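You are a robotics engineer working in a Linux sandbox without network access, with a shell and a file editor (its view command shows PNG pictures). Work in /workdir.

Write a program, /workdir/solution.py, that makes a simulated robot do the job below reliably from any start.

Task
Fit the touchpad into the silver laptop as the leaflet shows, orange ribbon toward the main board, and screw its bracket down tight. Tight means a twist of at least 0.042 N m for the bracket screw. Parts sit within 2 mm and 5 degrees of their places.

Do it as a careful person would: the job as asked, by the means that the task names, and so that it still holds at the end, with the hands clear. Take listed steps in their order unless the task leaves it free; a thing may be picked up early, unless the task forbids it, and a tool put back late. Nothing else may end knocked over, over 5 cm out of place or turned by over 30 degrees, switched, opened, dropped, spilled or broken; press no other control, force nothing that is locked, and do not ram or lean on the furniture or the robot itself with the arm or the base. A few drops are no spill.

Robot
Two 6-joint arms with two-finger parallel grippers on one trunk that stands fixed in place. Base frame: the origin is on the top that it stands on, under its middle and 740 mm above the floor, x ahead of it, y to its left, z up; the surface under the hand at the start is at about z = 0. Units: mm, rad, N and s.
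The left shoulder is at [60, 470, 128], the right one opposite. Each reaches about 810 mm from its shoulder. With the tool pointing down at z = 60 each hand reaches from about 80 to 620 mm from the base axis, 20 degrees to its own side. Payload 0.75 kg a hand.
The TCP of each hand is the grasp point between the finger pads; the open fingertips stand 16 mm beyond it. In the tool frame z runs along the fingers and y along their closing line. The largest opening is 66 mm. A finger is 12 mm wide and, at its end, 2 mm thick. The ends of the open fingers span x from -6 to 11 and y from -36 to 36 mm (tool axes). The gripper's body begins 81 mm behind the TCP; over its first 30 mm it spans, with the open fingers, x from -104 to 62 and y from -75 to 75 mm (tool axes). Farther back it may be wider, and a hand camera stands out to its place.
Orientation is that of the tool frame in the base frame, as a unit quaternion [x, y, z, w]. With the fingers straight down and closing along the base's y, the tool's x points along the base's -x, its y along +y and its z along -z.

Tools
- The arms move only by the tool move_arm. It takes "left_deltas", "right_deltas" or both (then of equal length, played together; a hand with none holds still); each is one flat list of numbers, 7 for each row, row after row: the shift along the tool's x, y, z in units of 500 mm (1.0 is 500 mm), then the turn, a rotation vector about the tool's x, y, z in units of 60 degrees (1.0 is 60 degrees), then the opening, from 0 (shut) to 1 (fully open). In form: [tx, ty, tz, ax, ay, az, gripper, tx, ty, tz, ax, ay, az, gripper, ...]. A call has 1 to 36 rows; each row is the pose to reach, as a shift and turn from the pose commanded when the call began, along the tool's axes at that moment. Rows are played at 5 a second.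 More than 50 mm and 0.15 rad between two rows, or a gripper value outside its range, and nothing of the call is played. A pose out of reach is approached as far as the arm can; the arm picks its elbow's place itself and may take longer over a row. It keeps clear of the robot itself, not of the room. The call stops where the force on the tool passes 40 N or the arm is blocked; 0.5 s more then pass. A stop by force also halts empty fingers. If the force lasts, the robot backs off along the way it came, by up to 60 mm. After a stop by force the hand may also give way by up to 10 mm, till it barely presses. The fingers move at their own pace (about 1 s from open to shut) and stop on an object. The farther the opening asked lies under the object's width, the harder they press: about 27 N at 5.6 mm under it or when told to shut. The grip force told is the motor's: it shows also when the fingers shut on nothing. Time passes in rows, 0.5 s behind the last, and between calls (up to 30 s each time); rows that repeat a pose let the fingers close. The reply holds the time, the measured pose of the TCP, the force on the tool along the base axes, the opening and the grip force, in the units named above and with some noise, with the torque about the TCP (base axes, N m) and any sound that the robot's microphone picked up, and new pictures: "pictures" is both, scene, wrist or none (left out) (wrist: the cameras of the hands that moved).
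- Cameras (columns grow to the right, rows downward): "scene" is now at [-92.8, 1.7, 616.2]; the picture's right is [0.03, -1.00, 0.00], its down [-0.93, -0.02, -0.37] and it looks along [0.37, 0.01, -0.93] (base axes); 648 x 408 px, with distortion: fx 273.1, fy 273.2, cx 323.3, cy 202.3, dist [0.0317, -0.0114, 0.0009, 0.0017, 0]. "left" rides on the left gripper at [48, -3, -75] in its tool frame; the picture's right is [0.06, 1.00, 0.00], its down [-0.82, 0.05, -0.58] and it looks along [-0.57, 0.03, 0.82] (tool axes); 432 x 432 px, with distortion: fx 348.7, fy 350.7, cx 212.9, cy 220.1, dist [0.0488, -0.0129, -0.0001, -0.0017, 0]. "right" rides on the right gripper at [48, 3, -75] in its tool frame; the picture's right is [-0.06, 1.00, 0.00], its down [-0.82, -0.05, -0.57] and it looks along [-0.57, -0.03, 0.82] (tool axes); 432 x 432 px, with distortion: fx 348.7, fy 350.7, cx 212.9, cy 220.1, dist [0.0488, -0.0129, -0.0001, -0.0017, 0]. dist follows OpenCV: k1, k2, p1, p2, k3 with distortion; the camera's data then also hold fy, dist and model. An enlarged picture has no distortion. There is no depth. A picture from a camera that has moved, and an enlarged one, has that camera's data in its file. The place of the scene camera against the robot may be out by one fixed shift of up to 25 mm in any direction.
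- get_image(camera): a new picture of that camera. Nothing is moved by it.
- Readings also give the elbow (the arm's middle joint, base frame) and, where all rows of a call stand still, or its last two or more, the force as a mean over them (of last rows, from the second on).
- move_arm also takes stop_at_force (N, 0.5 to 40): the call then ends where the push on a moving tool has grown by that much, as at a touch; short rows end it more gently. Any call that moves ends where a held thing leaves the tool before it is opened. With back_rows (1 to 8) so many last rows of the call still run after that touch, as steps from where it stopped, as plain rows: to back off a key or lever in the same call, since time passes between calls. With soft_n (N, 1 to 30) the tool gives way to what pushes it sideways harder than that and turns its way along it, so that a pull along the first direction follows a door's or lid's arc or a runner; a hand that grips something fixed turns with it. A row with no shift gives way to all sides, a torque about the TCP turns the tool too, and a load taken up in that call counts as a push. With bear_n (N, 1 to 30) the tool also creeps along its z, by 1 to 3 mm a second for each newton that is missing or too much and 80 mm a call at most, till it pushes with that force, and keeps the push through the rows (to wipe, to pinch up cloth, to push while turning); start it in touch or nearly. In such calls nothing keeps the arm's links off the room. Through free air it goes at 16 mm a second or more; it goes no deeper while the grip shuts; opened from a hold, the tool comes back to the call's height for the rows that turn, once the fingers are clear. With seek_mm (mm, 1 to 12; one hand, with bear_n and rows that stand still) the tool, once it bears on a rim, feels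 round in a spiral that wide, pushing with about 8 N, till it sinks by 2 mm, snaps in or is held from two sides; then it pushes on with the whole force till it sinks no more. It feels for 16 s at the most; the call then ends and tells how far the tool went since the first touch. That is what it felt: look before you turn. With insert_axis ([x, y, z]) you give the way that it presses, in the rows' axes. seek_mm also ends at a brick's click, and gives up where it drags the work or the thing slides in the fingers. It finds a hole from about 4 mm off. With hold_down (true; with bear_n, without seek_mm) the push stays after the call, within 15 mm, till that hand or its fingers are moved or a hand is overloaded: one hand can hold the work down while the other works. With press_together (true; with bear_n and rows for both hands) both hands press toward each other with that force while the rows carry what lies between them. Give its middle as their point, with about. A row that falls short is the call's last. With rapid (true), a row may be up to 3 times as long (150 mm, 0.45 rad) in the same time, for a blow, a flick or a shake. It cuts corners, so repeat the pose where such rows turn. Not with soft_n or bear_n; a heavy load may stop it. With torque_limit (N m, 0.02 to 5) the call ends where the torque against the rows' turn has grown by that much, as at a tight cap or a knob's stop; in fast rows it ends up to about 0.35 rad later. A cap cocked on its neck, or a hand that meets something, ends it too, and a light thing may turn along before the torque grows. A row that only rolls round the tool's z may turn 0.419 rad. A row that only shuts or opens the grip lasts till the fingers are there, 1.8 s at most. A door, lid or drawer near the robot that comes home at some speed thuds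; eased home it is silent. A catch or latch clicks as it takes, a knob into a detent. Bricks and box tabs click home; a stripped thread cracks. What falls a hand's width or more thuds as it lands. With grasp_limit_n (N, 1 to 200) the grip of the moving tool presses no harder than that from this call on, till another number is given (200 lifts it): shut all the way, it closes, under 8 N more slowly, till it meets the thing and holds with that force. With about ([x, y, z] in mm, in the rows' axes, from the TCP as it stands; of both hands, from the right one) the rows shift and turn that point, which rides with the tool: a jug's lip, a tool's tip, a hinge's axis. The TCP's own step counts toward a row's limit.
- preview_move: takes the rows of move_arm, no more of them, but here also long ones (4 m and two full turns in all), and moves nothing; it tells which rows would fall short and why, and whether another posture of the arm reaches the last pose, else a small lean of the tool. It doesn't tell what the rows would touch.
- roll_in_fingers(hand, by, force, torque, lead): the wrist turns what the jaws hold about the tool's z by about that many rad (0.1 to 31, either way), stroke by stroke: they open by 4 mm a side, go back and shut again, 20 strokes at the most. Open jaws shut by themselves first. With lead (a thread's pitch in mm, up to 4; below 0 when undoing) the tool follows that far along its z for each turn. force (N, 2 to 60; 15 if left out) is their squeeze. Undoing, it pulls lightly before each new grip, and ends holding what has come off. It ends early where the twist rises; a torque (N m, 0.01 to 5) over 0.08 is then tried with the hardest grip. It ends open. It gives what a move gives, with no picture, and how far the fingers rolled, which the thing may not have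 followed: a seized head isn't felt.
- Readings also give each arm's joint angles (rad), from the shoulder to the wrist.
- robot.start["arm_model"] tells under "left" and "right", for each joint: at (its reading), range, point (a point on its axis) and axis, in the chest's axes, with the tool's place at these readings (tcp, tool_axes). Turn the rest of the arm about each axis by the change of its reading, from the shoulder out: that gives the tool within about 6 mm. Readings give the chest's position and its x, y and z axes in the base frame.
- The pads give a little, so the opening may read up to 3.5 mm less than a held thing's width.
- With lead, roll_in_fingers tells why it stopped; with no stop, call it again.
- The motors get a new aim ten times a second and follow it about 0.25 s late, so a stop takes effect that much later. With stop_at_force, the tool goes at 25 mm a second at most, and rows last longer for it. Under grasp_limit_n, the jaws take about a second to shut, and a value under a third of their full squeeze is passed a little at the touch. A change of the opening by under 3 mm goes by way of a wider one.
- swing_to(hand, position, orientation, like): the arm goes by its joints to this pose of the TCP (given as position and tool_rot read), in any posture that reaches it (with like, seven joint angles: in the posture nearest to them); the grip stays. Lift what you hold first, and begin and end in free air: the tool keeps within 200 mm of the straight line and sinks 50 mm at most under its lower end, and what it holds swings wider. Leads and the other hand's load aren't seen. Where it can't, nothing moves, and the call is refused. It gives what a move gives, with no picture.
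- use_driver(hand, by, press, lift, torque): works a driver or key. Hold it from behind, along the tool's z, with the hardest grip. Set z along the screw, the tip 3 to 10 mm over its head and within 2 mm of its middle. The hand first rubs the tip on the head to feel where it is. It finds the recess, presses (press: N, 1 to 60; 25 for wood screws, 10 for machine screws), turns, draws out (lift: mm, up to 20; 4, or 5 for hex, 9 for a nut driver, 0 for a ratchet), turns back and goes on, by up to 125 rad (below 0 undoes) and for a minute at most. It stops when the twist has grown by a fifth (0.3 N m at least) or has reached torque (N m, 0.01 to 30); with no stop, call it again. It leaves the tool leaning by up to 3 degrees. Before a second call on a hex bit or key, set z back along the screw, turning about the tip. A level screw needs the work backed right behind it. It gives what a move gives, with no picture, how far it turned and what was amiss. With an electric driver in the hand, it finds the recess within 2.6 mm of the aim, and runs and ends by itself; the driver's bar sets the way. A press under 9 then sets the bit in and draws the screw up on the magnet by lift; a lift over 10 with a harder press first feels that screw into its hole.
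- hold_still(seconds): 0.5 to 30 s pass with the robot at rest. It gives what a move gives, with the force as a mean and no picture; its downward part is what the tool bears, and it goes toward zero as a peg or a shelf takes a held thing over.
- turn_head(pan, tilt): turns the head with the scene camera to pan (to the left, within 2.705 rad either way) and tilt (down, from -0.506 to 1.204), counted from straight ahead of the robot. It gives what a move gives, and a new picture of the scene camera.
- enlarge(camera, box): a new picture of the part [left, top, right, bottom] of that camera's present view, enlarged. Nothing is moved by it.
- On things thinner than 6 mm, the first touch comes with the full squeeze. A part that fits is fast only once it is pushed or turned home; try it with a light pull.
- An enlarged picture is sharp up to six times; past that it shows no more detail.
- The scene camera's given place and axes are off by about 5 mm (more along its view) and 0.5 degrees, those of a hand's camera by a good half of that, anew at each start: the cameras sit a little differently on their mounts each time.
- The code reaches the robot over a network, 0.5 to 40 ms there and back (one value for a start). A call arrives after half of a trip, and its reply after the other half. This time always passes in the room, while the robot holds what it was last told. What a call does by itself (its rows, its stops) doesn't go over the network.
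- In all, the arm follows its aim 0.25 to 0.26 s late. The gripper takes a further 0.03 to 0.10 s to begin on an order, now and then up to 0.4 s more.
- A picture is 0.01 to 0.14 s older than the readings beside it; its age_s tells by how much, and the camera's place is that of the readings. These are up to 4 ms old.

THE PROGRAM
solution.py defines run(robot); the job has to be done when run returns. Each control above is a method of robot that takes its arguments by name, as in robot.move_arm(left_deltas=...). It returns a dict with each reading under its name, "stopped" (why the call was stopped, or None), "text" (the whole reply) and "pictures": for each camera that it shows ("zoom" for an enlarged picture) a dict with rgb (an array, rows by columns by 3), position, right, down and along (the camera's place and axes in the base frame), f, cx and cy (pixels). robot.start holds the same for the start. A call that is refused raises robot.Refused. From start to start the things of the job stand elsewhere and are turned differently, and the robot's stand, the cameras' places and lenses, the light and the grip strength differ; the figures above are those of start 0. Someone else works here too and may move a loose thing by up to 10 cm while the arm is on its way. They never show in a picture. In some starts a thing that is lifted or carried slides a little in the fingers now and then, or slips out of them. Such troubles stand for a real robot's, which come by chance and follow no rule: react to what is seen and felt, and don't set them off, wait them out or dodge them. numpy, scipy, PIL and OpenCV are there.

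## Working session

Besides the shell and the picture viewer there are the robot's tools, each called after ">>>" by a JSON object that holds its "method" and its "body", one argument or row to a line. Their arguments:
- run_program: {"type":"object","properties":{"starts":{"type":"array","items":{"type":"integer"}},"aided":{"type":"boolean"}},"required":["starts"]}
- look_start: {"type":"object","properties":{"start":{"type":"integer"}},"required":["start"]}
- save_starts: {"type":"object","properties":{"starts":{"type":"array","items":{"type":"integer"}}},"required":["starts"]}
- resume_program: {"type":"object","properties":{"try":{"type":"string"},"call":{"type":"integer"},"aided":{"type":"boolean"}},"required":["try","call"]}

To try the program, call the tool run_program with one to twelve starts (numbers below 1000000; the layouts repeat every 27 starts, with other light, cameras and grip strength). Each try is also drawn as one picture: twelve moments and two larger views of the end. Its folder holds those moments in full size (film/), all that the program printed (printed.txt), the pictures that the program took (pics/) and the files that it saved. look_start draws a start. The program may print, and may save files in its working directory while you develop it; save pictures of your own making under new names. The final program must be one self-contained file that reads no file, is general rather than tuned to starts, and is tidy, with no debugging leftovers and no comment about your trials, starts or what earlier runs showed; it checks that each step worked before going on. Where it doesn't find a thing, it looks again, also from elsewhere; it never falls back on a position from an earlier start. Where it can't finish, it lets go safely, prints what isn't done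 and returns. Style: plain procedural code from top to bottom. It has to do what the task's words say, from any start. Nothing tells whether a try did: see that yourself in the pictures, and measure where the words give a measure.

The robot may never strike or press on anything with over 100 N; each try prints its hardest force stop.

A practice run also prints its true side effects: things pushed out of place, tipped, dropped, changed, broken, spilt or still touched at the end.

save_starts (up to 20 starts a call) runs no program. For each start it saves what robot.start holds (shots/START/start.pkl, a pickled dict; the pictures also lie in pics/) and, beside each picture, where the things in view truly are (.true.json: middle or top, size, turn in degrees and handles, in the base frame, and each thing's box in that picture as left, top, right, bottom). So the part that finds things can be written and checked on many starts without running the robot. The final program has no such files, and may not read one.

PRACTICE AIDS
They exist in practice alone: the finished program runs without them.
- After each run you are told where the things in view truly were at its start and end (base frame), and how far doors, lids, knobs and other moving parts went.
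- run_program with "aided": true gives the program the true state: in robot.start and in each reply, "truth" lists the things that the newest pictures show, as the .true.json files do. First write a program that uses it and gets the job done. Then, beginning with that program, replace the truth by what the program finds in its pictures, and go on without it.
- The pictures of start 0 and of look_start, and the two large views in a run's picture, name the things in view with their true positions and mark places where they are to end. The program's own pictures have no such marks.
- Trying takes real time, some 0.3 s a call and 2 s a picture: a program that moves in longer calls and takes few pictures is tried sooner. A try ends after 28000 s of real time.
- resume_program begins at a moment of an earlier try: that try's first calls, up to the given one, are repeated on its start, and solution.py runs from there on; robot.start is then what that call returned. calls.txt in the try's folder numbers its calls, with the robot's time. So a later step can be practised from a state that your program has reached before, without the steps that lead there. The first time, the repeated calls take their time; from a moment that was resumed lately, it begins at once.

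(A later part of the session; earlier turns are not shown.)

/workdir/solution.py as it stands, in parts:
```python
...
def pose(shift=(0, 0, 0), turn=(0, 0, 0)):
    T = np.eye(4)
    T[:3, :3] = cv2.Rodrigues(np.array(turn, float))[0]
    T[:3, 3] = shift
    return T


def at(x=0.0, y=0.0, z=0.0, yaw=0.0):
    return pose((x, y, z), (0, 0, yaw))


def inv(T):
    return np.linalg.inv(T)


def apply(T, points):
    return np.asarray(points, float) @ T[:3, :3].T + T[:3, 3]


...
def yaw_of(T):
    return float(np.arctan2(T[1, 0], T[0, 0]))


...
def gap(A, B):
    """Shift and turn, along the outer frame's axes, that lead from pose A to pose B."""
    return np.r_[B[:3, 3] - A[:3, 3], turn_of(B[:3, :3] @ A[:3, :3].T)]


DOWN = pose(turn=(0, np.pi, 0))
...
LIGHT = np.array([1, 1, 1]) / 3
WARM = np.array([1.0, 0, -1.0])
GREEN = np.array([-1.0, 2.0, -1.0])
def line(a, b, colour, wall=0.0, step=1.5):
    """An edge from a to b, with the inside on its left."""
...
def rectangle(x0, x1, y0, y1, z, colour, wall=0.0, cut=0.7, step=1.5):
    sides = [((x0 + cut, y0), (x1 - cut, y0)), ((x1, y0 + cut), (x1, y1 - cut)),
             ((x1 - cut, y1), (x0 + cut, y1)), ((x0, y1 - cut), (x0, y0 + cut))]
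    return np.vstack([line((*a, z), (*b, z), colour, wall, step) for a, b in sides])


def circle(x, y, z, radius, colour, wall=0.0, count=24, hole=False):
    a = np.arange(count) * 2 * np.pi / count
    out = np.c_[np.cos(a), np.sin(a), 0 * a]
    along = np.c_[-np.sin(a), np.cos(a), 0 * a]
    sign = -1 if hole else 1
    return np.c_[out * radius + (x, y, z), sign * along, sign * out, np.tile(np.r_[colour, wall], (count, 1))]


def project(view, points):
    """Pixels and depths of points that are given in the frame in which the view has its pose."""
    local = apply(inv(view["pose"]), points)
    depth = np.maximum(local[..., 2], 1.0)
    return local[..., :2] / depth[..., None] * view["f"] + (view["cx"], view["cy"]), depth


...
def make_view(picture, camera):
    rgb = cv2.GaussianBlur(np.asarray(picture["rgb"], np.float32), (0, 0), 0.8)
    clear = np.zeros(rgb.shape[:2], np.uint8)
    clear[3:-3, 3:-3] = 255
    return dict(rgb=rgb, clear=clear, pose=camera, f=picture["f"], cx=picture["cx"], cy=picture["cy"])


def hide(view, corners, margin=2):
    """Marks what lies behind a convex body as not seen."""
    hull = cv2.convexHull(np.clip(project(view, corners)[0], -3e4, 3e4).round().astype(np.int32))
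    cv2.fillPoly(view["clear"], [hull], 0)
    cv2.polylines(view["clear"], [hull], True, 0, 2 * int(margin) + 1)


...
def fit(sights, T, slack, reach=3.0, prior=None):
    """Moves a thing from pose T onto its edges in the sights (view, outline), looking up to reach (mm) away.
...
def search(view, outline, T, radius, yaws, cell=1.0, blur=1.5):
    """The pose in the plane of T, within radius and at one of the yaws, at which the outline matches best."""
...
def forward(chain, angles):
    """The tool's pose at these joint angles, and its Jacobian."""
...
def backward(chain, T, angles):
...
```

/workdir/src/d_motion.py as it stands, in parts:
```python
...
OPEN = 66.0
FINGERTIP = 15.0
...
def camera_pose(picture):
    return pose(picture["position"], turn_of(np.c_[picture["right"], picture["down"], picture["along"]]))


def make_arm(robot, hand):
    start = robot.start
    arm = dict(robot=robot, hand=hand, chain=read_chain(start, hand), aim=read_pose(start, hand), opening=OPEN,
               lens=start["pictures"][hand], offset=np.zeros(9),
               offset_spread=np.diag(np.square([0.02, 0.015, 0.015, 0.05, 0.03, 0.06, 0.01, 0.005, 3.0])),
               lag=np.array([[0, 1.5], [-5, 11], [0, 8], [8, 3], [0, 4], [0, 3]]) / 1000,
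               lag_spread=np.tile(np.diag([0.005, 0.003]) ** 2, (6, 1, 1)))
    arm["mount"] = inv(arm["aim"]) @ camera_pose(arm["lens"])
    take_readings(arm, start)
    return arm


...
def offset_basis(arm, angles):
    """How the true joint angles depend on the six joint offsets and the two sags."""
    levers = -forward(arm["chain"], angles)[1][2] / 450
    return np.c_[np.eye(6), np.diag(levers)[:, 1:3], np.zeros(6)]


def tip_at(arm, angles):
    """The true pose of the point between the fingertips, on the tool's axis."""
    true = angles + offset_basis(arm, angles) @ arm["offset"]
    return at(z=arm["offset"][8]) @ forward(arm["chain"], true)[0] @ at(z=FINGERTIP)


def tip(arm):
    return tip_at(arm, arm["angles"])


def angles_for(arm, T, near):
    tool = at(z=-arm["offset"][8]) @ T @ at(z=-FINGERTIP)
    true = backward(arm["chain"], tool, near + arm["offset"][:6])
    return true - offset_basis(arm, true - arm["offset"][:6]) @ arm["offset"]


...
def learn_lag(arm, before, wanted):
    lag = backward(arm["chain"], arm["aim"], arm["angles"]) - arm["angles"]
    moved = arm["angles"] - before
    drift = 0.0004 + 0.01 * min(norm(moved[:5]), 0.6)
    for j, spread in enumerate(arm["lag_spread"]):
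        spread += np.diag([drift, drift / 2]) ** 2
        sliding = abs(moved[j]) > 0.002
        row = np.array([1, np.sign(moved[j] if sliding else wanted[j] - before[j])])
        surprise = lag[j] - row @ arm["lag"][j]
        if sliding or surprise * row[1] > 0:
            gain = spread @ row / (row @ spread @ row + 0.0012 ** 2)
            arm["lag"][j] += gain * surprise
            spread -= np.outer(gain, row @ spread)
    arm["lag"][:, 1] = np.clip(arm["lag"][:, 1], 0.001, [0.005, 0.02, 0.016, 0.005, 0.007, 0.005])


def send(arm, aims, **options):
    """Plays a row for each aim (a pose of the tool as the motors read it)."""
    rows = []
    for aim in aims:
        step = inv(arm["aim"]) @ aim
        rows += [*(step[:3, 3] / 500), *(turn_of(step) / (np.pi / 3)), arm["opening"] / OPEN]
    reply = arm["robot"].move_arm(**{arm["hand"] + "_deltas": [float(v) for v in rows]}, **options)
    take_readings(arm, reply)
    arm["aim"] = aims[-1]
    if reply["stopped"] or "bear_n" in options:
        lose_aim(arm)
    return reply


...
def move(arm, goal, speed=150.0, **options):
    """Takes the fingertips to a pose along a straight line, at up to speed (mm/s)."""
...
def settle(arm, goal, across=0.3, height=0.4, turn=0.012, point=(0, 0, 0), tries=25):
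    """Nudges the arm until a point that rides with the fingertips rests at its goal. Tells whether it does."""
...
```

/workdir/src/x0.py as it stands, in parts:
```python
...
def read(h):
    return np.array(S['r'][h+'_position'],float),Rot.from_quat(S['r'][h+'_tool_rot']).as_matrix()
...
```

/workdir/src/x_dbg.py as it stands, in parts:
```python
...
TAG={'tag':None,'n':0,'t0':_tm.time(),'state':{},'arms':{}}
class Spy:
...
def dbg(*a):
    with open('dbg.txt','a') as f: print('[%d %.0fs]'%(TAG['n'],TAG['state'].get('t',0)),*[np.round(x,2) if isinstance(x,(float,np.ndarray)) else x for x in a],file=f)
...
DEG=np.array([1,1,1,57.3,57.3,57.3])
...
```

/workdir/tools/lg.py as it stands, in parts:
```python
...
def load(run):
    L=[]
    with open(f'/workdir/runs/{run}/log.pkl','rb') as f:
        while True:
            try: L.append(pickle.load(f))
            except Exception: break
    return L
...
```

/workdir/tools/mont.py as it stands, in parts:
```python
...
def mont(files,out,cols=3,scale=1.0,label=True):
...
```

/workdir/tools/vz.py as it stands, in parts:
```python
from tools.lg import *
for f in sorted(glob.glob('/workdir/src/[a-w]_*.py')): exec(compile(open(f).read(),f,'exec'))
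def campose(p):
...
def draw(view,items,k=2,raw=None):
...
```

View /workdir/runs/010_start3/film.png

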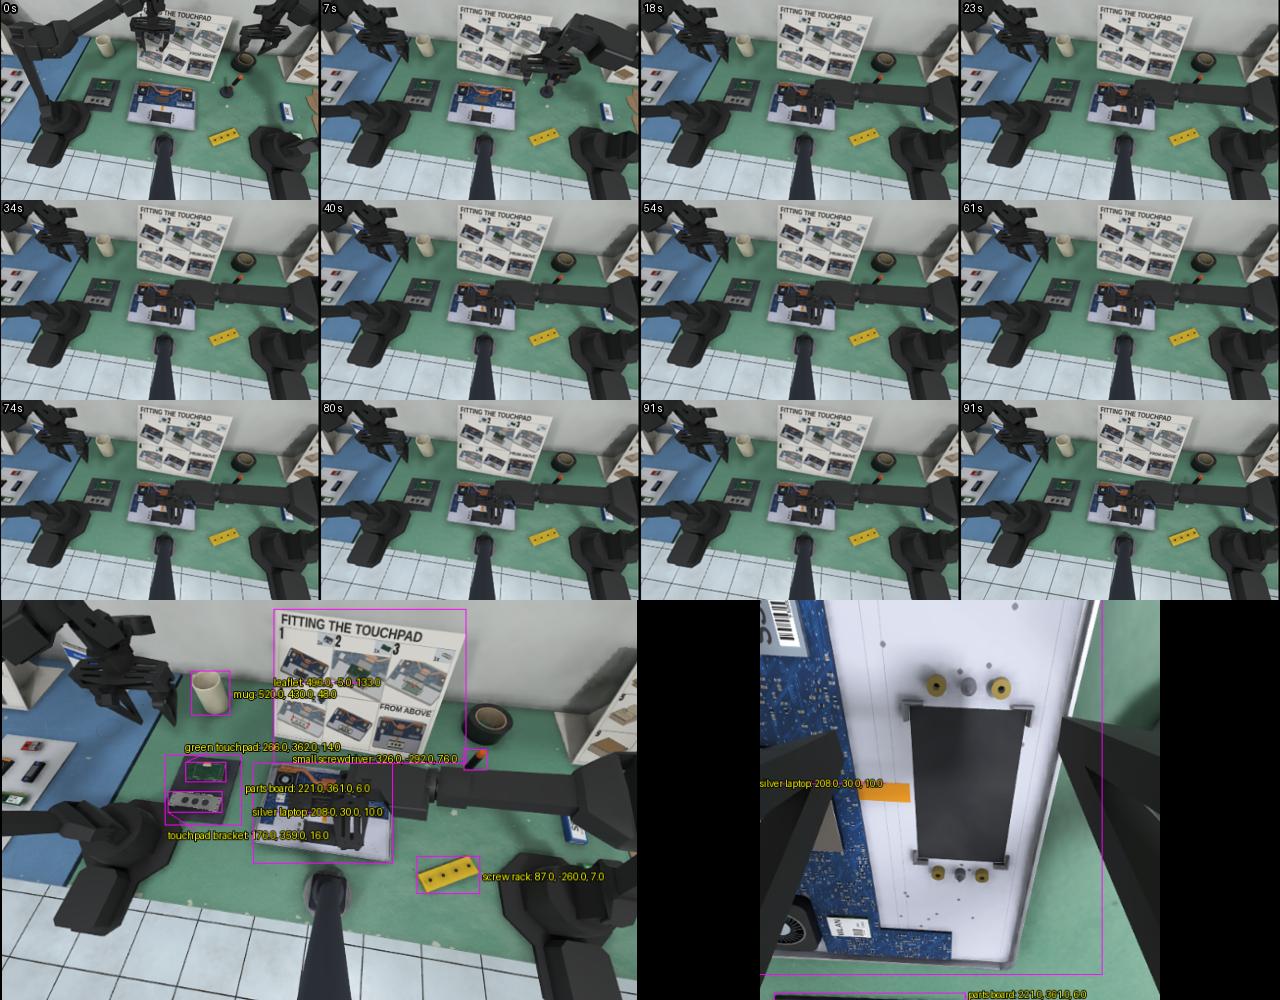

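```bash
cd /workdir; cat > src/e_shapes.py <<'E'
# ---------------------------------------------------------------- the shapes of the things
#
# Each thing's x runs along it, and its y toward the main board where it belongs in the laptop. Its origin is the
# middle of its top face; the seat's is the middle of its floor.

POSTS = [(-58, -14.05), (58, 14.05), (-58, 14.05), (58, -14.05)]
POST_TOP = 4.55
RACK_HOLES = [32.2 * k for k in (-1.5, -0.5, 0.5, 1.5)]
HEAD_RADIUS = 3.25


def laptop_outline():
    """What stays in sight of the laptop when the parts are in: the ribbon's lead and the main board's edge."""
    return np.vstack([rectangle(-6, 6, 29.55, 58, 0.2, WARM),
                      line((-90, 58.08, 0.2), (-8, 58.08, 0.2), -LIGHT, step=3),
                      line((8, 58.08, 0.2), (90, 58.08, 0.2), -LIGHT, step=3)])


def posts_outline():
    return np.vstack([laptop_outline()] + [circle(x, y, POST_TOP, 4.15, WARM, POST_TOP) for x, y in POSTS])


def seat_outline():
    return np.vstack([posts_outline(), rectangle(-48, 48, -27, 27, 0, -LIGHT, cut=9.2)])


def pad_outline():
    def frame(grow, colour):
        return rectangle(-28.49 - grow, 40.24 + grow, -21.35 - grow, 21.1 + grow, 0, colour, cut=1.1)

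    board = np.vstack([rectangle(-48, 48, -26.76, 26.76, 0, GREEN, 1.0, cut=2.1), frame(0.54, LIGHT),
                       frame(-0.54, -LIGHT)])
    ribbon = [line((-9.24, 26.5, 0.3), (-9.24, 22, 0.3), WARM, step=0.7),
              line((9.24, 22, 0.3), (9.24, 26.5, 0.3), WARM, step=0.7),
              line((8, 26.94, 0.3), (-8, 26.94, 0.3), WARM, step=0.7),
              line((-10, 14.49, 0.3), (10, 14.49, 0.3), LIGHT, step=0.7)]
    outline = np.vstack([board[(np.abs(board[:, 0]) > 13) | (board[:, 1] < 0)], *ribbon])
    outline[:, :2] *= 0.989
    return outline


def bracket_outline():
    ends = rectangle(-64, 64, -20, 20, 0, LIGHT, 1.2)
    windows = [circle(x, 0, 0, 9.13, LIGHT, 1.2, 36, True) for x in (-26, 0, 26)]
    holes = [circle(x, y, 0, 2.0, LIGHT, 1.2, 16, True) for x, y in POSTS]
    return np.vstack([ends[np.abs(ends[:, 0]) > 46], *windows, *holes])


def rack_outline():
    return rectangle(-65, 65, -20, 20, 0, WARM, 10)


def finger_outline(width):
    """The edges of both fingers, about the point between their tips."""
    edges = [((8.52, -0.14, -0.11), (-1.2, -0.14, -0.03), (0, -1, 0.3)),
             ((-1.55, -0.14, -0.03), (-11.73, 2.6, -30), (-1, -1, 0)),
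             ((8.52, -0.14, -0.11), (8.52, 1.43, -0.11), (1, 0, 0)),
             ((8.52, 1.43, -0.11), (12.47, 10.39, -20), (1, 0, 0))]
    finger = []
    for a, b, out in edges:
        finger.append(line(a, b, -LIGHT, step=0.7))
        finger[-1][:, 6:9] = out
    finger = np.vstack(finger)
    finger[:, 1] += width / 2
    return np.vstack([finger, finger * np.r_[np.tile((1, -1, 1), 3), np.ones(4)]])


def finger_body(width, side):
    corners = np.array([(-1.6, -0.2, 0), (8.6, -0.2, 0), (8.6, 1.5, 0), (-1.6, 1.5, 0),
                        (-27, 6, -75), (24, 6, -75), (24, 36, -75), (-27, 36, -75)])
    return (corners + (0, width / 2, 0)) * (1, side, 1)


def box(x, y, z0, z1):
    return np.array([(i * x, j * y, z) for i in (-1, 1) for j in (-1, 1) for z in (z0, z1)], float)


E
cat > src/f_look.py <<'E'
# ---------------------------------------------------------------- looking with a hand's camera

FREE = [30, 30, 30, 0.15, 0.15, 0.3]
LEVEL = [30, 30, 0.3, 0.004, 0.004, 0.3]


def zoom_box(lens, camera, points, margin=6.0):
    """The part of a camera's picture that holds the points, with the picture's proportions."""
    size = np.array(lens["rgb"].shape[1::-1], float)
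    if points is None:
        return [0, 0, int(size[0]), int(size[1])]
    pixels = project(dict(lens, pose=camera), points)[0]
    low, high = np.clip(pixels.min(0) - margin, 0, size), np.clip(pixels.max(0) + margin, 0, size)
    span = size * np.clip(((high - low) / size).max(), 1 / 6, 1)
    corner = np.clip((low + high - span) / 2, 0, size - span)
    return [int(round(v)) for v in (*corner, *(corner + span))]


def eye(arm):
    return tip(arm) @ arm["mount"]


def look(arm, points=None, fingers=False):
    """A view from the hand, enlarged round the points. The fingers are masked out unless they are asked for."""
    reply = arm["robot"].enlarge(camera=arm["hand"], box=zoom_box(arm["lens"], eye(arm), points))
    picture = reply["pictures"]["zoom"]
    arm["angles"] = backward(arm["chain"], camera_pose(picture) @ inv(arm["read_mount"]), arm["angles"])
    view = make_view(picture, eye(arm))
    for side in () if fingers else (-1, 1):
        hide(view, apply(tip(arm), finger_body(arm["width"], side)), 1 + view["f"] / 250)
    return view


def find_fingers(arm):
    """Corrects the camera's place on the hand from where it sees the fingertips. Tells whether it saw them."""
    view, outline, here = look(arm, fingers=True), finger_outline(arm["width"]), tip(arm)
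    T, score = search(view, outline, here, 9, [0], 0.3)
    T, share, _ = fit([(view, outline)], T, [3, 3, 3, 0.005, 0.005, 0.005], 1.5, here)
    dbg('fingers', score, share, gap(np.eye(4), inv(here) @ T) * DEG); shot('fingers', view, [(outline, T)])  # DBG
    if share > 0.6:
        arm["mount"] = inv(T) @ view["pose"]
    return share > 0.6


def correct(arm, seen, known, information, loose):
    """Corrects the arm's offsets so that a thing that was seen at one pose lies at its known one.

    Of a loose thing only the height is known, and that it lies level. Gives the change of the hand's pose."""
    before = tip(arm)
    tool, jacobian = forward(arm["chain"], arm["angles"] + arm["offset"][:6])
    jacobian[:3] += np.cross(jacobian[3:].T, seen[:3, 3] - tool[:3, 3]).T
    slope = np.c_[jacobian @ offset_basis(arm, arm["angles"]), np.eye(6)[:, :3]]
    axes = np.kron(np.eye(2), seen[:3, :3])
    noise = axes @ inv(information) @ axes.T + np.diag(np.square([0.2, 0.2, 0.2, 0.002, 0.002, 0.002]))
    noise += loose * np.diag([1e6, 1e6, 0.1, 0, 0, 10])
    spread = arm["offset_spread"] + np.diag(np.square([0.0005] * 8 + [0.1] * 3))
    gain = spread @ slope.T @ inv(slope @ spread @ slope.T + noise)
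    arm["offset"] = arm["offset"] + gain @ gap(seen, known)
    arm["offset_spread"] = spread - gain @ slope @ spread
    return tip(arm) @ inv(before)


def level(T, z):
    return at(T[0, 3], T[1, 3], z, yaw_of(T))


def sight(arm, thing, view, radius=4.0, turn=0.0, loose=True):
    """Finds a level thing in a view, near where it was last seen. Keeps its pose and tells whether it is there."""
    sights = [(view, thing["outline"])]
    yaws = np.linspace(-turn, turn, 2 * round(turn / 0.05) + 1)
    T, score = search(view, thing["outline"], thing["pose"], radius, yaws, 1.5 if radius > 10 else 1.0)
    for reach in (6, 2):
        T, share, information = fit(sights, T, FREE, reach)
    dbg('sight', thing['name'], score, share, gap(thing['pose'], T) * DEG); shot(thing['name'], view, [(thing['outline'], T)])  # DBG
    if share < 0.6:
        return False
    for _ in range(1 if loose else 2):
        change = correct(arm, T, level(T, thing["z"]) if loose else thing["pose"], information, loose)
        view["pose"], T = change @ view["pose"], change @ T
    if loose:
        thing["pose"] = level(fit(sights, T, LEVEL, 1, level(T, thing["z"]))[0], thing["z"])
    dbg('   after', gap(thing['pose'], T) * DEG, arm['offset'][:8] * 57.3, arm['offset'][8:])  # DBG
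    return True


E
python3 - <<'E'
s=open('/workdir/src/d_motion.py').read()
s=s.replace('offset=np.zeros(9)','offset=np.zeros(11)').replace('0.01, 0.005, 3.0])','0.01, 0.005, 8, 8, 3])')
s=s.replace('''    arm["mount"] = inv(arm["aim"]) @ camera_pose(arm["lens"])
''','''    arm["read_mount"] = inv(arm["aim"]) @ camera_pose(arm["lens"])
    arm["mount"] = at(z=-FINGERTIP) @ arm["read_mount"]
''')
s=s.replace('np.diag(levers)[:, 1:3], np.zeros(6)]','np.diag(levers)[:, 1:3]]')
s=s.replace('''offset_basis(arm, angles) @ arm["offset"]
    return at(z=arm["offset"][8])''','''offset_basis(arm, angles) @ arm["offset"][:8]
    return pose(arm["offset"][8:])''')
s=s.replace('at(z=-arm["offset"][8])','pose(-arm["offset"][8:])').replace('true - arm["offset"][:6]) @ arm["offset"]\n','true - arm["offset"][:6]) @ arm["offset"][:8]\n')
s=s.replace('row @ spread @ row + 0.0012 ** 2','row @ spread @ row + 0.003 ** 2')
s=s.replace('lag=np.array([[0, 1.5], [-5, 11], [0, 8], [8, 3], [0, 4], [0, 3]])','lag=np.array([[0, 2.5], [-5, 11], [0, 7], [8, 3], [0, 3], [0, 3]])')
s=s.replace('arm["opening"] / OPEN]','float(np.clip(arm["opening"] / OPEN, 0, 1))]')
open('/workdir/src/d_motion.py','w').write(s)
s=open('/workdir/src/x_dbg.py').read()
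s+='''
def shot(name,view,items,k=2):
    TAG['shots']=TAG.get('shots',0)+1
    with open('views.pkl','ab') as f: _pk.dump(dict(n=TAG['n'],name=name,view=dict(view,rgb=view['rgb'].round().astype('u1'),clear=np.packbits(view['clear']>0,1)),items=items),f)
def truth(name):
    return [t for t in TAG.get('truth',[]) if t['name']==name]
'''
open('/workdir/src/x_dbg.py','w').write(s)
s=open('/workdir/tools/vz.py').read()
s=s.replace("for f in sorted(glob","def dbg(*a): pass\ndef shot(*a,**k): pass\nDEG=np.array([1,1,1,57.3,57.3,57.3]); TAG={}\nfor f in sorted(glob")
s+='''
def shots(run):
    S=[]
    with open(glob.glob(f'/workdir/runs/{run}/views.pkl')[0],'rb') as f:
        while True:
            try: s=pickle.load(f)
            except Exception: break
            v=s['view']; v['rgb']=v['rgb'].astype('f4'); v['clear']=np.unpackbits(v['clear'],1)[:,:v['rgb'].shape[1]]*np.uint8(255); S.append(s)
    return S
def show(S,cols=4,k=1,out='/tmp/a.png',marks=True,gamma=1):
    ims=[]
    for s in S:
        im=draw(s['view'],s['items'] if marks else [],k,255*(s['view']['rgb']/255)**gamma); cv2.putText(im,f"{s['n']} {s['name']}",(4,16),0,.55,(0,255,255),1); ims.append(im)
    mont(ims,out,cols)
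'''
open('/workdir/tools/vz.py','w').write(s)
E
cat src/[a-w]_*.py src/x_dbg.py - > solution.py <<'E'

def grip(arm,opening,rows=1,**o):
    arm['opening']=opening; r=send(arm,[arm['aim']]*rows,**o); dbg('grip',opening,arm['width'],r[arm['hand']+'_gripper_force'],r['stopped'],arm['force']); return r
def over(T,x=0,y=0,z=0,yaw=0): return T@at(x,y,z,yaw)@DOWN
def where(arm,T): return gap(over(T),tip(arm))*DEG
def scene(robot,pts,name):
    p=TAG['head']; r=robot.enlarge(camera='scene',box=zoom_box(p,camera_pose(p),pts))['pictures']['zoom']
    v=make_view(r,camera_pose(r)); shot(name,v,[]); return v
def run(robot):
    robot=Spy(robot)
    A,B=make_arm(robot,'left'),make_arm(robot,'right')
    TAG['head']=robot.turn_head(pan=0,tilt=1.2)['pictures']['scene']
    def thing(n,o,z):
        t=truth(n)[0]; return dict(name=n,outline=o,z=z,pose=at(*t['centre'][:2],z,np.radians(t['yaw'])))
    pad=thing('green touchpad',pad_outline(),16); br=thing('touchpad bracket',bracket_outline(),13.2); drv=thing('small screwdriver',None,144)
    scene(robot,apply(drv['pose'],box(35,35,-144,0)),'driver')
    seat=dict(name='seat',outline=seat_outline(),z=9.7,pose=at(140,30,9.7,-np.pi/2))
    move(B,at(250,-330,260)@DOWN)
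    move(A,over(seat['pose'],-60,0,200)); move(A,over(seat['pose'],-20,0,120))
    sight(A,seat,look(A),45,.2,False)
    move(A,over(seat['pose'],-105,0,35))
    find_fingers(A)
    A['offset_spread']+=np.diag(np.square([.003]*8+[4]*3))
    sight(A,seat,look(A),8,0,False)
    move(A,over(seat['pose'],-30,0,50)); sight(A,seat,look(A),4,0,False)
    for part,depth,w,zf,after,half in ((pad,2.8,54,4,posts_outline(),(48,27)),(br,-1.5,40,5.75,laptop_outline(),(64,20))):
        move(A,over(seat['pose'],-30,0,90)); move(A,over(part['pose'],-30,0,80))
        move(A,over(part['pose'],-30,0,50)); sight(A,part,look(A),20,.1)
        move(A,over(part['pose'],0,0,15)); sight(A,part,look(A))
        g=over(part['pose'],3.7,0,-depth); move(A,g,30); dbg('down',where(A,part['pose']),A['force']); dbg(settle(A,g,.6,.5),where(A,part['pose']),A['force'])
        sight(A,part,look(A))
        grip(A,0); dbg(where(A,part['pose']))
        held=inv(tip(A))@part['pose']
        move(A,at(z=70)@g,80); dbg('lift',A['reply']['text'])
        move(A,over(seat['pose'],3.7,0,80))
        for h in (40,12):
            move(A,seat['pose']@at(z=zf+h)@inv(held),80)
            v=look(A); T,sh,_=fit([(v,part['outline'])],tip(A)@held,[5,5,5,.1,.1,.1],3); shot('held',v,[(part['outline'],T)])
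            dbg('held',sh,gap(tip(A)@held,T)*DEG); held=inv(tip(A))@T
            hide(v,apply(T,box(*half,-4,8 if part is br else 0)),3)
            T,sh,_=fit([(v,seat['outline'])],seat['pose'],[2,2,.3,.003,.003,.01],3); dbg('seat',sh,gap(seat['pose'],T)*DEG); shot('seat',v,[(seat['outline'],T)])
        g=seat['pose']@at(z=zf)@inv(held)
        dbg(settle(A,at(z=8)@g,.4,1),gap(g,tip(A))*DEG,A['force'])
        for h in (5,3,1,0,-1):
            move(A,at(z=h)@g,10); dbg('lower',h,gap(g,tip(A))*DEG,A['force'],A['reply']['stopped'])
        dbg(A['reply']['text'])
        v=look(A); shot('down',v,[])
        grip(A,w+8,2)
        move(A,at(z=25)@g,40); A['opening']=66
        seat['outline']=after
        move(A,over(seat['pose'],-30,0,50)); v=look(A); sight(A,seat,v,4,0,False)
        T,sh,_=fit([(v,part['outline'])],seat['pose']@at(z=zf),FREE,3); dbg('placed',sh,gap(seat['pose'],T)*DEG); shot('placed',v,[(part['outline'],T)])
        scene(robot,apply(seat['pose'],box(70,40,0,0)),'seat')
E
```

```text
(no output)
```

>>> {"method": "run_program", "body": {
  "starts": [0,3],
  "aided": true
}}

```text
start 0: the program crashed; ended at 78 s after 82 calls; force stops 0; side effects: none; picture: runs/011_start0/film.png
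truly, at the start (base frame, mm): green touchpad middle [277.0, 342.0, 14.0], turned -103.0 degrees; touchpad bracket middle [190.0, 367.0, 16.0], turned -108.0 degrees; leaflet middle [497.0, 49.0, 133.0], turned -97.0 degrees; small screwdriver middle [325.0, -286.0, 76.0], turned -85.0 degrees; silver laptop middle [208.0, 30.0, 10.0], turned -90.0 degrees; screwdriver stand middle [324.0, -285.0, 23.0], turned -85.0 degrees; parts board middle [234.0, 354.0, 6.0], turned -106.0 degrees; duct tape middle [530.0, -390.0, 24.0], turned -90.0 degrees; screw rack middle [14.0, -237.0, 7.0], turned -77.0 degrees; mug middle [520.0, 430.0, 48.0], turned 60.0 degrees
truly, at the end (base frame, mm): green touchpad middle [282.0, 340.0, 14.0], turned -104.0 degrees; touchpad bracket middle [190.0, 367.0, 16.0], turned -108.0 degrees; parts board middle [234.0, 354.0, 6.0], turned -106.0 degrees; small screwdriver middle [325.0, -286.0, 76.0], turned -85.0 degrees; screwdriver stand middle [324.0, -285.0, 23.0], turned -85.0 degrees; mug middle [520.0, 430.0, 48.0], turned 60.0 degrees; blue drive carton middle [250.0, -560.0, 9.0], turned -95.0 degrees; screw rack middle [14.0, -237.0, 7.0], turned -77.0 degrees; green memory carton middle [110.0, -570.0, 9.0], turned -86.0 degrees; silver laptop middle [208.0, 30.0, 10.0], turned -90.0 degrees; duct tape middle [530.0, -390.0, 24.0], turned -90.0 degrees
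Traceback (most recent call last):
  File "solution.py", line 646, in run
    move(A,at(z=70)@g,80); dbg('lift',A['reply']['text'])
    ~~~~^^^^^^^^^^^^^^^^^
  File "solution.py", line 403, in move
    return follow(arm, path[1:], **options)
  File "solution.py", line 384, in follow
    reply = send(arm, [forward(arm["chain"], angles)[0] for angles in path + beyond], **options)
  File "solution.py", line 371, in send
    reply = arm["robot"].move_arm(**{arm["hand"] + "_deltas": [float(v) for v in rows]}, **options)
  File "solution.py", line 598, in call
    r=getattr(s._r,name)(**kw); TAG['n']+=1; s._log(name,kw,r); return r
Refused: row 1 steps farther than a row can; nothing moved

start 3: the program crashed; ended at 87 s after 88 calls; force stops 3, the hardest at 73 N; side effects: none; picture: runs/011_start3/film.png
truly, at the start (base frame, mm): green touchpad middle [266.0, 362.0, 14.0], turned -85.0 degrees; touchpad bracket middle [176.0, 359.0, 16.0], turned -90.0 degrees; small screwdriver middle [326.0, -292.0, 76.0], turned -93.0 degrees; screwdriver stand middle [326.0, -292.0, 23.0], turned -93.0 degrees; leaflet middle [496.0, -5.0, 133.0], turned -94.0 degrees; duct tape middle [530.0, -390.0, 24.0], turned -90.0 degrees; silver laptop middle [208.0, 30.0, 10.0], turned -90.0 degrees; blue drive carton middle [250.0, -560.0, 9.0], turned -95.0 degrees; screw rack middle [87.0, -260.0, 7.0], turned -62.0 degrees; parts board middle [221.0, 361.0, 6.0], turned -88.0 degrees; mug middle [520.0, 430.0, 48.0], turned 60.0 degrees; green memory carton middle [110.0, -570.0, 9.0], turned -86.0 degrees
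truly, at the end (base frame, mm): green touchpad middle [139.0, 30.0, 11.0], turned -90.0 degrees; touchpad bracket middle [176.0, 358.0, 16.0], turned -90.0 degrees; parts board middle [221.0, 360.0, 6.0], turned -88.0 degrees; small screwdriver middle [326.0, -292.0, 76.0], turned -93.0 degrees; silver laptop middle [208.0, 30.0, 10.0], turned -90.0 degrees; screwdriver stand middle [326.0, -292.0, 23.0], turned -93.0 degrees; screw rack middle [87.0, -260.0, 7.0], turned -62.0 degrees; blue drive carton middle [250.0, -560.0, 9.0], turned -95.0 degrees; duct tape middle [530.0, -390.0, 24.0], turned -90.0 degrees; green memory carton middle [110.0, -570.0, 9.0], turned -86.0 degrees; mug middle [520.0, 430.0, 48.0], turned 60.0 degrees; leaflet middle [496.0, -5.0, 133.0], turned -94.0 degrees
Traceback (most recent call last):
  File "solution.py", line 655, in run
    dbg(settle(A,at(z=8)@g,.4,1),gap(g,tip(A))*DEG,A['force'])
        ~~~~~~^^^^^^^^^^^^^^^^^^
  File "solution.py", line 418, in settle
    follow(arm, [arm["angles"] + step])
    ~~~~~~^^^^^^^^^^^^^^^^^^^^^^^^^^^^^
  File "solution.py", line 384, in follow
    reply = send(arm, [forward(arm["chain"], angles)[0] for angles in path + beyond], **options)
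  File "solution.py", line 371, in send
    reply = arm["robot"].move_arm(**{arm["hand"] + "_deltas": [float(v) for v in rows]}, **options)
  File "solution.py", line 598, in call
    r=getattr(s._r,name)(**kw); TAG['n']+=1; s._log(name,kw,r); return r
Refused: row 1 steps farther than a row can; nothing moved
```

```bash
cd /workdir; cut -c1-260 runs/011_start0/dbg.txt; echo; cut -c1-260 runs/011_start3/dbg.txt | grep -v '^right\|^chest\|^head\|^left_'; python3 - <<'E'
from tools.vz import *
show(shots('011_start0')[1:]+shots('011_start3')[1:6],4)
E
```

```text
[6 10s] sight seat 0.72 1.0 [-1.81  0.14  4.55 -0.7   0.1   1.74]
[6 10s]    after [-0.    0.01  0.   -0.01 -0.    0.  ] [ 0.02  0.33  0.11 -0.25  0.08 -1.66  0.14  0.01] [ 1.62 -2.6  -0.31]
[8 12s] fingers 0.54 0.66 [ 2.01 -1.87 -0.18  0.31 -0.18 -0.23]
[9 12s] sight seat 0.76 1.0 [ 0.93 -1.28  0.39  0.15 -0.3  -0.34]
[9 12s]    after [-0.   -0.01 -0.    0.02 -0.05 -0.02] [-0.16  0.26  0.15  0.08  0.03 -1.7   0.15  0.01] [ 0.19 -1.24 -1.11]
[11 14s] sight seat 0.75 1.0 [ 0.12 -0.25 -0.11  0.05  0.03 -0.02]
[11 14s]    after [ 0.   -0.02  0.    0.03  0.02 -0.01] [-0.11  0.34 -0.09  0.07  0.23 -1.63  0.08  0.01] [ 0.25 -0.31 -2.07]
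[15 20s] sight green touchpad 0.43 1.0 [ 0.97  0.28  1.44  0.11  0.04 -0.27]
[15 20s]    after [ 0.01  0.01  0.22  0.1   0.05 -0.  ] [-0.07 -0.1   0.33  0.09  0.2  -1.6   0.08  0.09] [ 1.04 -2.32 -3.03]
[17 21s] sight green touchpad 0.47 0.94 [-0.2  -0.14  0.57 -0.06  0.05  0.04]
[17 21s]    after [ 0.    0.    0.26 -0.04  0.06  0.  ] [-0.07 -0.1   0.29  0.07  0.29 -1.6   0.06  0.05] [ 0.94 -2.19 -3.64]
[18 23s] down [-0.57 -4.66 -2.86  0.03 -0.06  0.04] [1.1 0.3 4.5]
[26 28s] True [-0.99 -3.35 -3.12 -0.01 -0.09  0.25] [ 2.3 -0.5 -3.3]
[27 28s] sight green touchpad 0.45 0.9 [ 0.06 -0.02  0.21  0.12  0.2  -0.03]
[27 28s]    after [ 0.01  0.01  0.14  0.09  0.15 -0.01] [-0.08 -0.23  0.25  0.07  0.36 -1.6   0.14  0.05] [ 0.93 -2.17 -4.28]
[28 30s] grip 0 0.0 19.4 None [ 1.8 -0.4 -4. ]
[28 30s] [-0.62 -3.7  -2.68  0.02 -0.22  0.34]
[29 32s] lift t: 32.1
left_position: [276.2, 338.8, 101.3]
left_tool_rot: [0.775, 0.632, 0.001, 0.003]
left_wrist_force: [1.5, -0.7, -5.2]
left_moment: [-0.07, -0.24, -0.06]
left_gripper_width: 0.0
left_gripper_force: 20.0
left_joint angles: [0.546, -0.255, 0.0, 2.281, -0.002, 1.107, -1.229]
left_elbow: [44.9, 479.1, 433.0]
right_position: [245.5, -330.9, 276.4]
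right_tool_rot: [0.001, 1.0, 0.009, 0.0]
right_wrist_force: [1.4, 2.3, 0.8]
right_moment: [-0.05, -0.01, -0.01]
right_gripper_width: 65.9
right_gripper_force: 0.0
right_joint angles: [0.63, -0.414, 0.0, 1.819, 0.016, 1.728, 0.634]
right_elbow: [7.0, -508.9, 427.1]
left joints allow a turn about the tool's z of: [1.745, -4.189]
chest position: [0.0, -0.2, 128.0]
chest axes: [[1.0, 0.0, 0.0], [0.0, 1.0, 0.0], [0.0, 0.0, 1.0]]
head pan, tilt: [0.002, 1.201]
[32 37s] held 0.13 [ -0.21  -5.32 -10.18  -3.96  -0.93   0.77]
[32 37s] seat 1.0 [-0.17  0.23  0.03 -0.01 -0.01  0.01]
[34 38s] held 0.11 [-1.83  0.57  0.32 -0.39 -0.1   0.18]
[34 38s] seat 1.0 [-0.05 -0.09  0.07 -0.03 -0.03  0.04]
[36 40s] True [-0.18 -0.27  7.37  0.06  0.24  0.39] [ 0.5 -6.8  0.2]
[37 41s] lower 5 [ 0.01 -0.22  5.88  0.06  0.27  0.03] [ 0.5 -1.1  3. ] None
[38 42s] lower 3 [-0.01  0.58  2.98  0.24  0.01  0.07] [ 0.  -1.3  3. ] None
[39 43s] lower 1 [-0.12  1.05  1.5   0.36  0.02  0.06] [0.  0.  2.3] None
[40 44s] lower 0 [-0.11 -0.23  0.86  0.01 -0.01  0.06] [-0.2 -1.2  2.7] None
[41 45s] lower -1 [-0.12  0.27 -0.9   0.04  0.03 -0.02] [ 1.6 -1.4  2.7] None
[41 45s] t: 44.7
left_position: [141.8, 29.0, 39.7]
left_tool_rot: [0.702, 0.712, 0.02, -0.028]
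left_wrist_force: [1.6, -1.4, 2.7]
left_moment: [0.24, -0.01, 0.03]
left_gripper_width: 0.0
left_gripper_force: 19.6
left_joint angles: [1.388, 0.478, 0.0, 1.532, -0.002, 1.201, -0.168]
left_elbow: [95.1, 281.8, 366.9]
right_position: [245.3, -331.0, 276.7]
right_tool_rot: [0.001, 1.0, 0.01, 0.0]
right_wrist_force: [0.1, 0.5, 0.5]
right_moment: [0.04, -0.01, -0.02]
right_gripper_width: 65.9
right_gripper_force: 0.1
right_joint angles: [0.63, -0.415, 0.0, 1.819, 0.016, 1.728, 0.634]
right_elbow: [6.0, -509.1, 426.9]
left joints allow a turn about the tool's z of: [2.793, -3.142]
chest position: [0.0, -0.2, 128.0]
chest axes: [[1.0, 0.0, 0.0], [0.0, 1.0, 0.0], [0.0, 0.0, 1.0]]
head pan, tilt: [0.002, 1.201]
[43 46s] grip 62 61.8 0.0 None [-0.6  4.   1.7]
[46 49s] sight seat 0.64 1.0 [-0.07  0.71 -0.71 -0.01 -0.03 -0.01]
[46 49s]    after [-0.    0.02 -0.06 -0.09 -0.04 -0.01] [-0.07 -0.28  0.28  0.07  0.37 -1.6   0.09 -0.01] [ 0.99 -2.7  -4.35]
[46 49s] placed 0.0 [0. 0. 4. 0. 0. 0.]
[51 55s] sight touchpad bracket 0.68 0.99 [ 0.31 -1.77 -0.85 -0.01 -0.25 -0.27]
[51 55s]    after [-0.   -0.01 -0.16 -0.   -0.21  0.  ] [-0.12 -0.01  0.04  0.09  0.46 -1.64 -0.   -0.08] [ 0.52 -1.66 -4.39]
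[53 56s] sight touchpad bracket 0.82 0.99 [-0.02  0.02 -0.1  -0.04 -0.26  0.01]
[53 56s]    after [-0.   -0.   -0.04 -0.04 -0.23  0.  ] [-0.13  0.05  0.02  0.1   0.46 -1.65 -0.04 -0.07] [ 0.47 -1.57 -4.29]
[54 58s] down [ 7.52 38.87 60.34 -0.1   1.15  1.87] [-0.4  0.4  4.4]
[79 77s] False [ 6.37 38.7  58.56 -0.11  1.37  1.84] [-0.4  1.3  0.5]
[80 77s] sight touchpad bracket 0.82 1.0 [ 0.02  0.    0.1   0.03 -0.01  0.  ]
[80 77s]    after [ 0.    0.01  0.07  0.03 -0.01  0.  ] [-0.13  0.04  0.03  0.1   0.46 -1.66 -0.04 -0.07] [ 0.48 -1.61 -4.3 ]
[81 78s] grip 0 0.0 21.3 None [ 1.  -0.8  0.7]
[81 78s] [ 6.37 38.85 58.56 -0.1   1.3   1.81]

[6 10s] sight seat 0.69 1.0 [ 4.35  0.44 -2.88  0.57 -1.38 -2.7 ]
[6 10s]    after [ 0.   -0.    0.02  0.01 -0.   -0.  ] [-0.33 -0.2  -0.07  1.49  0.05  2.07 -0.08 -0.  ] [0.49 1.46 0.24]
[8 13s] fingers 0.7 0.95 [1.07 0.61 0.17 0.48 0.32 0.12]
[9 13s] sight seat 0.77 1.0 [ 0.29 -1.25  1.17 -0.27 -0.55  0.05]
[9 13s]    after [-0.01 -0.02 -0.03 -0.   -0.11  0.03] [-0.32 -0.08  0.02  1.92  0.22  1.82 -0.12  0.02] [2.21 1.44 0.51]
[11 14s] sight seat 0.76 1.0 [-0.18 -0.5   0.31  0.    0.06  0.  ]
[11 14s]    after [ 0.   -0.02  0.01  0.03  0.04  0.  ] [-0.52  0.01 -0.41  1.89  0.48  1.64 -0.01  0.04] [ 0.66  2.88 -0.43]
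[15 20s] sight green touchpad 0.44 1.0 [ 1.62  0.35  1.26 -0.16  0.02  0.03]
[15 20s]    after [ 0.    0.    0.09 -0.11  0.05 -0.  ] [-0.45 -0.21 -0.08  1.85  0.42  1.73 -0.09  0.11] [ 1.33  1.41 -0.85]
[17 22s] sight green touchpad 0.45 0.94 [ 0.06  0.09  0.78 -0.09  0.    0.01]
[17 22s]    after [-0.    0.01  0.35 -0.06  0.03  0.  ] [-0.46 -0.17 -0.15  1.84  0.56  1.71 -0.13  0.04] [ 1.11  1.69 -1.68]
[18 23s] down [ 1.97 -5.1  -2.42  0.08 -0.01 -0.06] [ 0.4 -0.9  3.4]
[23 27s] True [-0.06 -3.86 -3.05 -0.11 -0.06  0.68] [-0.7  0.5 -4.3]
[24 27s] sight green touchpad 0.45 0.89 [ 0.56 -0.06  1.1  -0.28 -0.05  0.  ]
[24 27s]    after [ 0.    0.01  0.51 -0.19  0.03 -0.  ] [-0.49  0.01 -0.32  1.79  0.75  1.7  -0.21 -0.1 ] [ 0.63  2.49 -2.57]
[25 29s] grip 0 53.0 23.0 None [-1.   1.2 -0.4]
[25 29s] [ 0.22 -3.82 -2.6  -0.05 -0.02  0.62]
[26 31s] lift t: 30.6
left joints allow a turn about the tool's z of: [1.92, -4.014]
[29 36s] held 0.85 [-0.03  0.82  0.57  0.35  0.33  0.23]
[29 36s] seat 0.83 [-0.64  1.19 -0.02  0.01  0.01 -0.04]
[31 37s] held 0.85 [-0.    0.02  0.06  0.03 -0.08  0.01]
[31 37s] seat 1.0 [-0.78  1.41 -0.05  0.03  0.02 -0.12]
[36 41s] True [ 0.25 -0.19  8.38 -0.12 -0.02 -0.03] [-1.   2.4 -0.7]
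[37 42s] lower 5 [-0.12  0.89  5.06 -0.02  0.   -0.06] [ 0.  -0.9  2.1] None
[38 43s] lower 3 [ 0.   -1.83  4.4  -0.32  0.05 -0.  ] [-1.6  6.9  1. ] None
[39 44s] lower 1 [-0.71  1.37  0.27 -0.05  0.12  0.  ] [ 0.3 -2.2  1. ] None
[40 45s] lower 0 [-0.27  0.27  0.84  0.06 -0.08  0.01] [-1.3  9.4  1.3] None
[41 46s] lower -1 [-0.08  0.46 -0.74  0.18 -0.08  0.02] [-0.6 -0.4  3.7] None
[41 46s] t: 46.1
left joints allow a turn about the tool's z of: [2.793, -3.142]
[43 47s] grip 62 61.9 0.1 None [0.9 1.7 5.6]
[46 50s] sight seat 0.64 1.0 [-0.28  1.27 -1.35  0.16 -0.09 -0.01]
[46 50s]    after [-0.01  0.03 -0.07 -0.05 -0.11 -0.  ] [-0.52  0.07 -0.36  1.81  0.76  1.67 -0.38 -0.22] [ 0.58  2.18 -2.73]
[46 50s] placed 1.0 [ 0.38 -0.33  4.33  0.11  0.02 -0.01]
[51 56s] sight touchpad bracket 0.62 1.0 [ 0.68 -0.16  0.39  0.13 -0.29 -0.06]
[51 56s]    after [-0.01  0.03  0.14  0.11 -0.29 -0.  ] [-0.51 -0.02 -0.28  1.83  0.73  1.67 -0.35 -0.2 ] [ 0.77  1.83 -2.68]
[53 57s] sight touchpad bracket 0.63 1.0 [0.12 0.06 0.08 0.23 0.01 0.05]
[53 57s]    after [-0.01  0.03  0.11  0.19 -0.02  0.  ] [-0.52 -0.1  -0.27  1.85  0.75  1.66 -0.29 -0.22] [ 0.79  1.75 -2.85]
[54 60s] down [-7.22 25.18 73.87 -0.87  0.59 -0.53] [0.8 0.5 3.7]
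[79 79s] False [-21.66  40.76  76.51  -2.52   1.14  -0.68] [ 2.6 -1.8  0.8]
[80 79s] sight touchpad bracket 0.79 1.0 [-0.95  0.26  0.29 -0.01  0.39  0.01]
[80 79s]    after [-0.    0.02  0.15 -0.01  0.36 -0.  ] [-0.51 -0.17 -0.23  1.83  0.74  1.67 -0.25 -0.22] [ 0.85  1.62 -2.91]
[81 80s] grip 0 0.0 18.1 None [ 3.2 -1.3  1.3]
[81 80s] [-21.68  41.07  76.1   -2.39   1.02  -0.59]
[82 82s] lift t: 81.8
left joints allow a turn about the tool's z of: [2.269, -3.84]
[85 85s] held 0.0 [0. 0. 0. 0. 0. 0.]
[85 85s] seat 0.0 [0. 0. 0. 0. 0. 0.]
[87 87s] held 0.0 [ 0.91  0.75  1.09  1.52 -0.8   0.53]
[87 87s] seat 0.0 [0. 0. 0. 0. 0. 0.]
```

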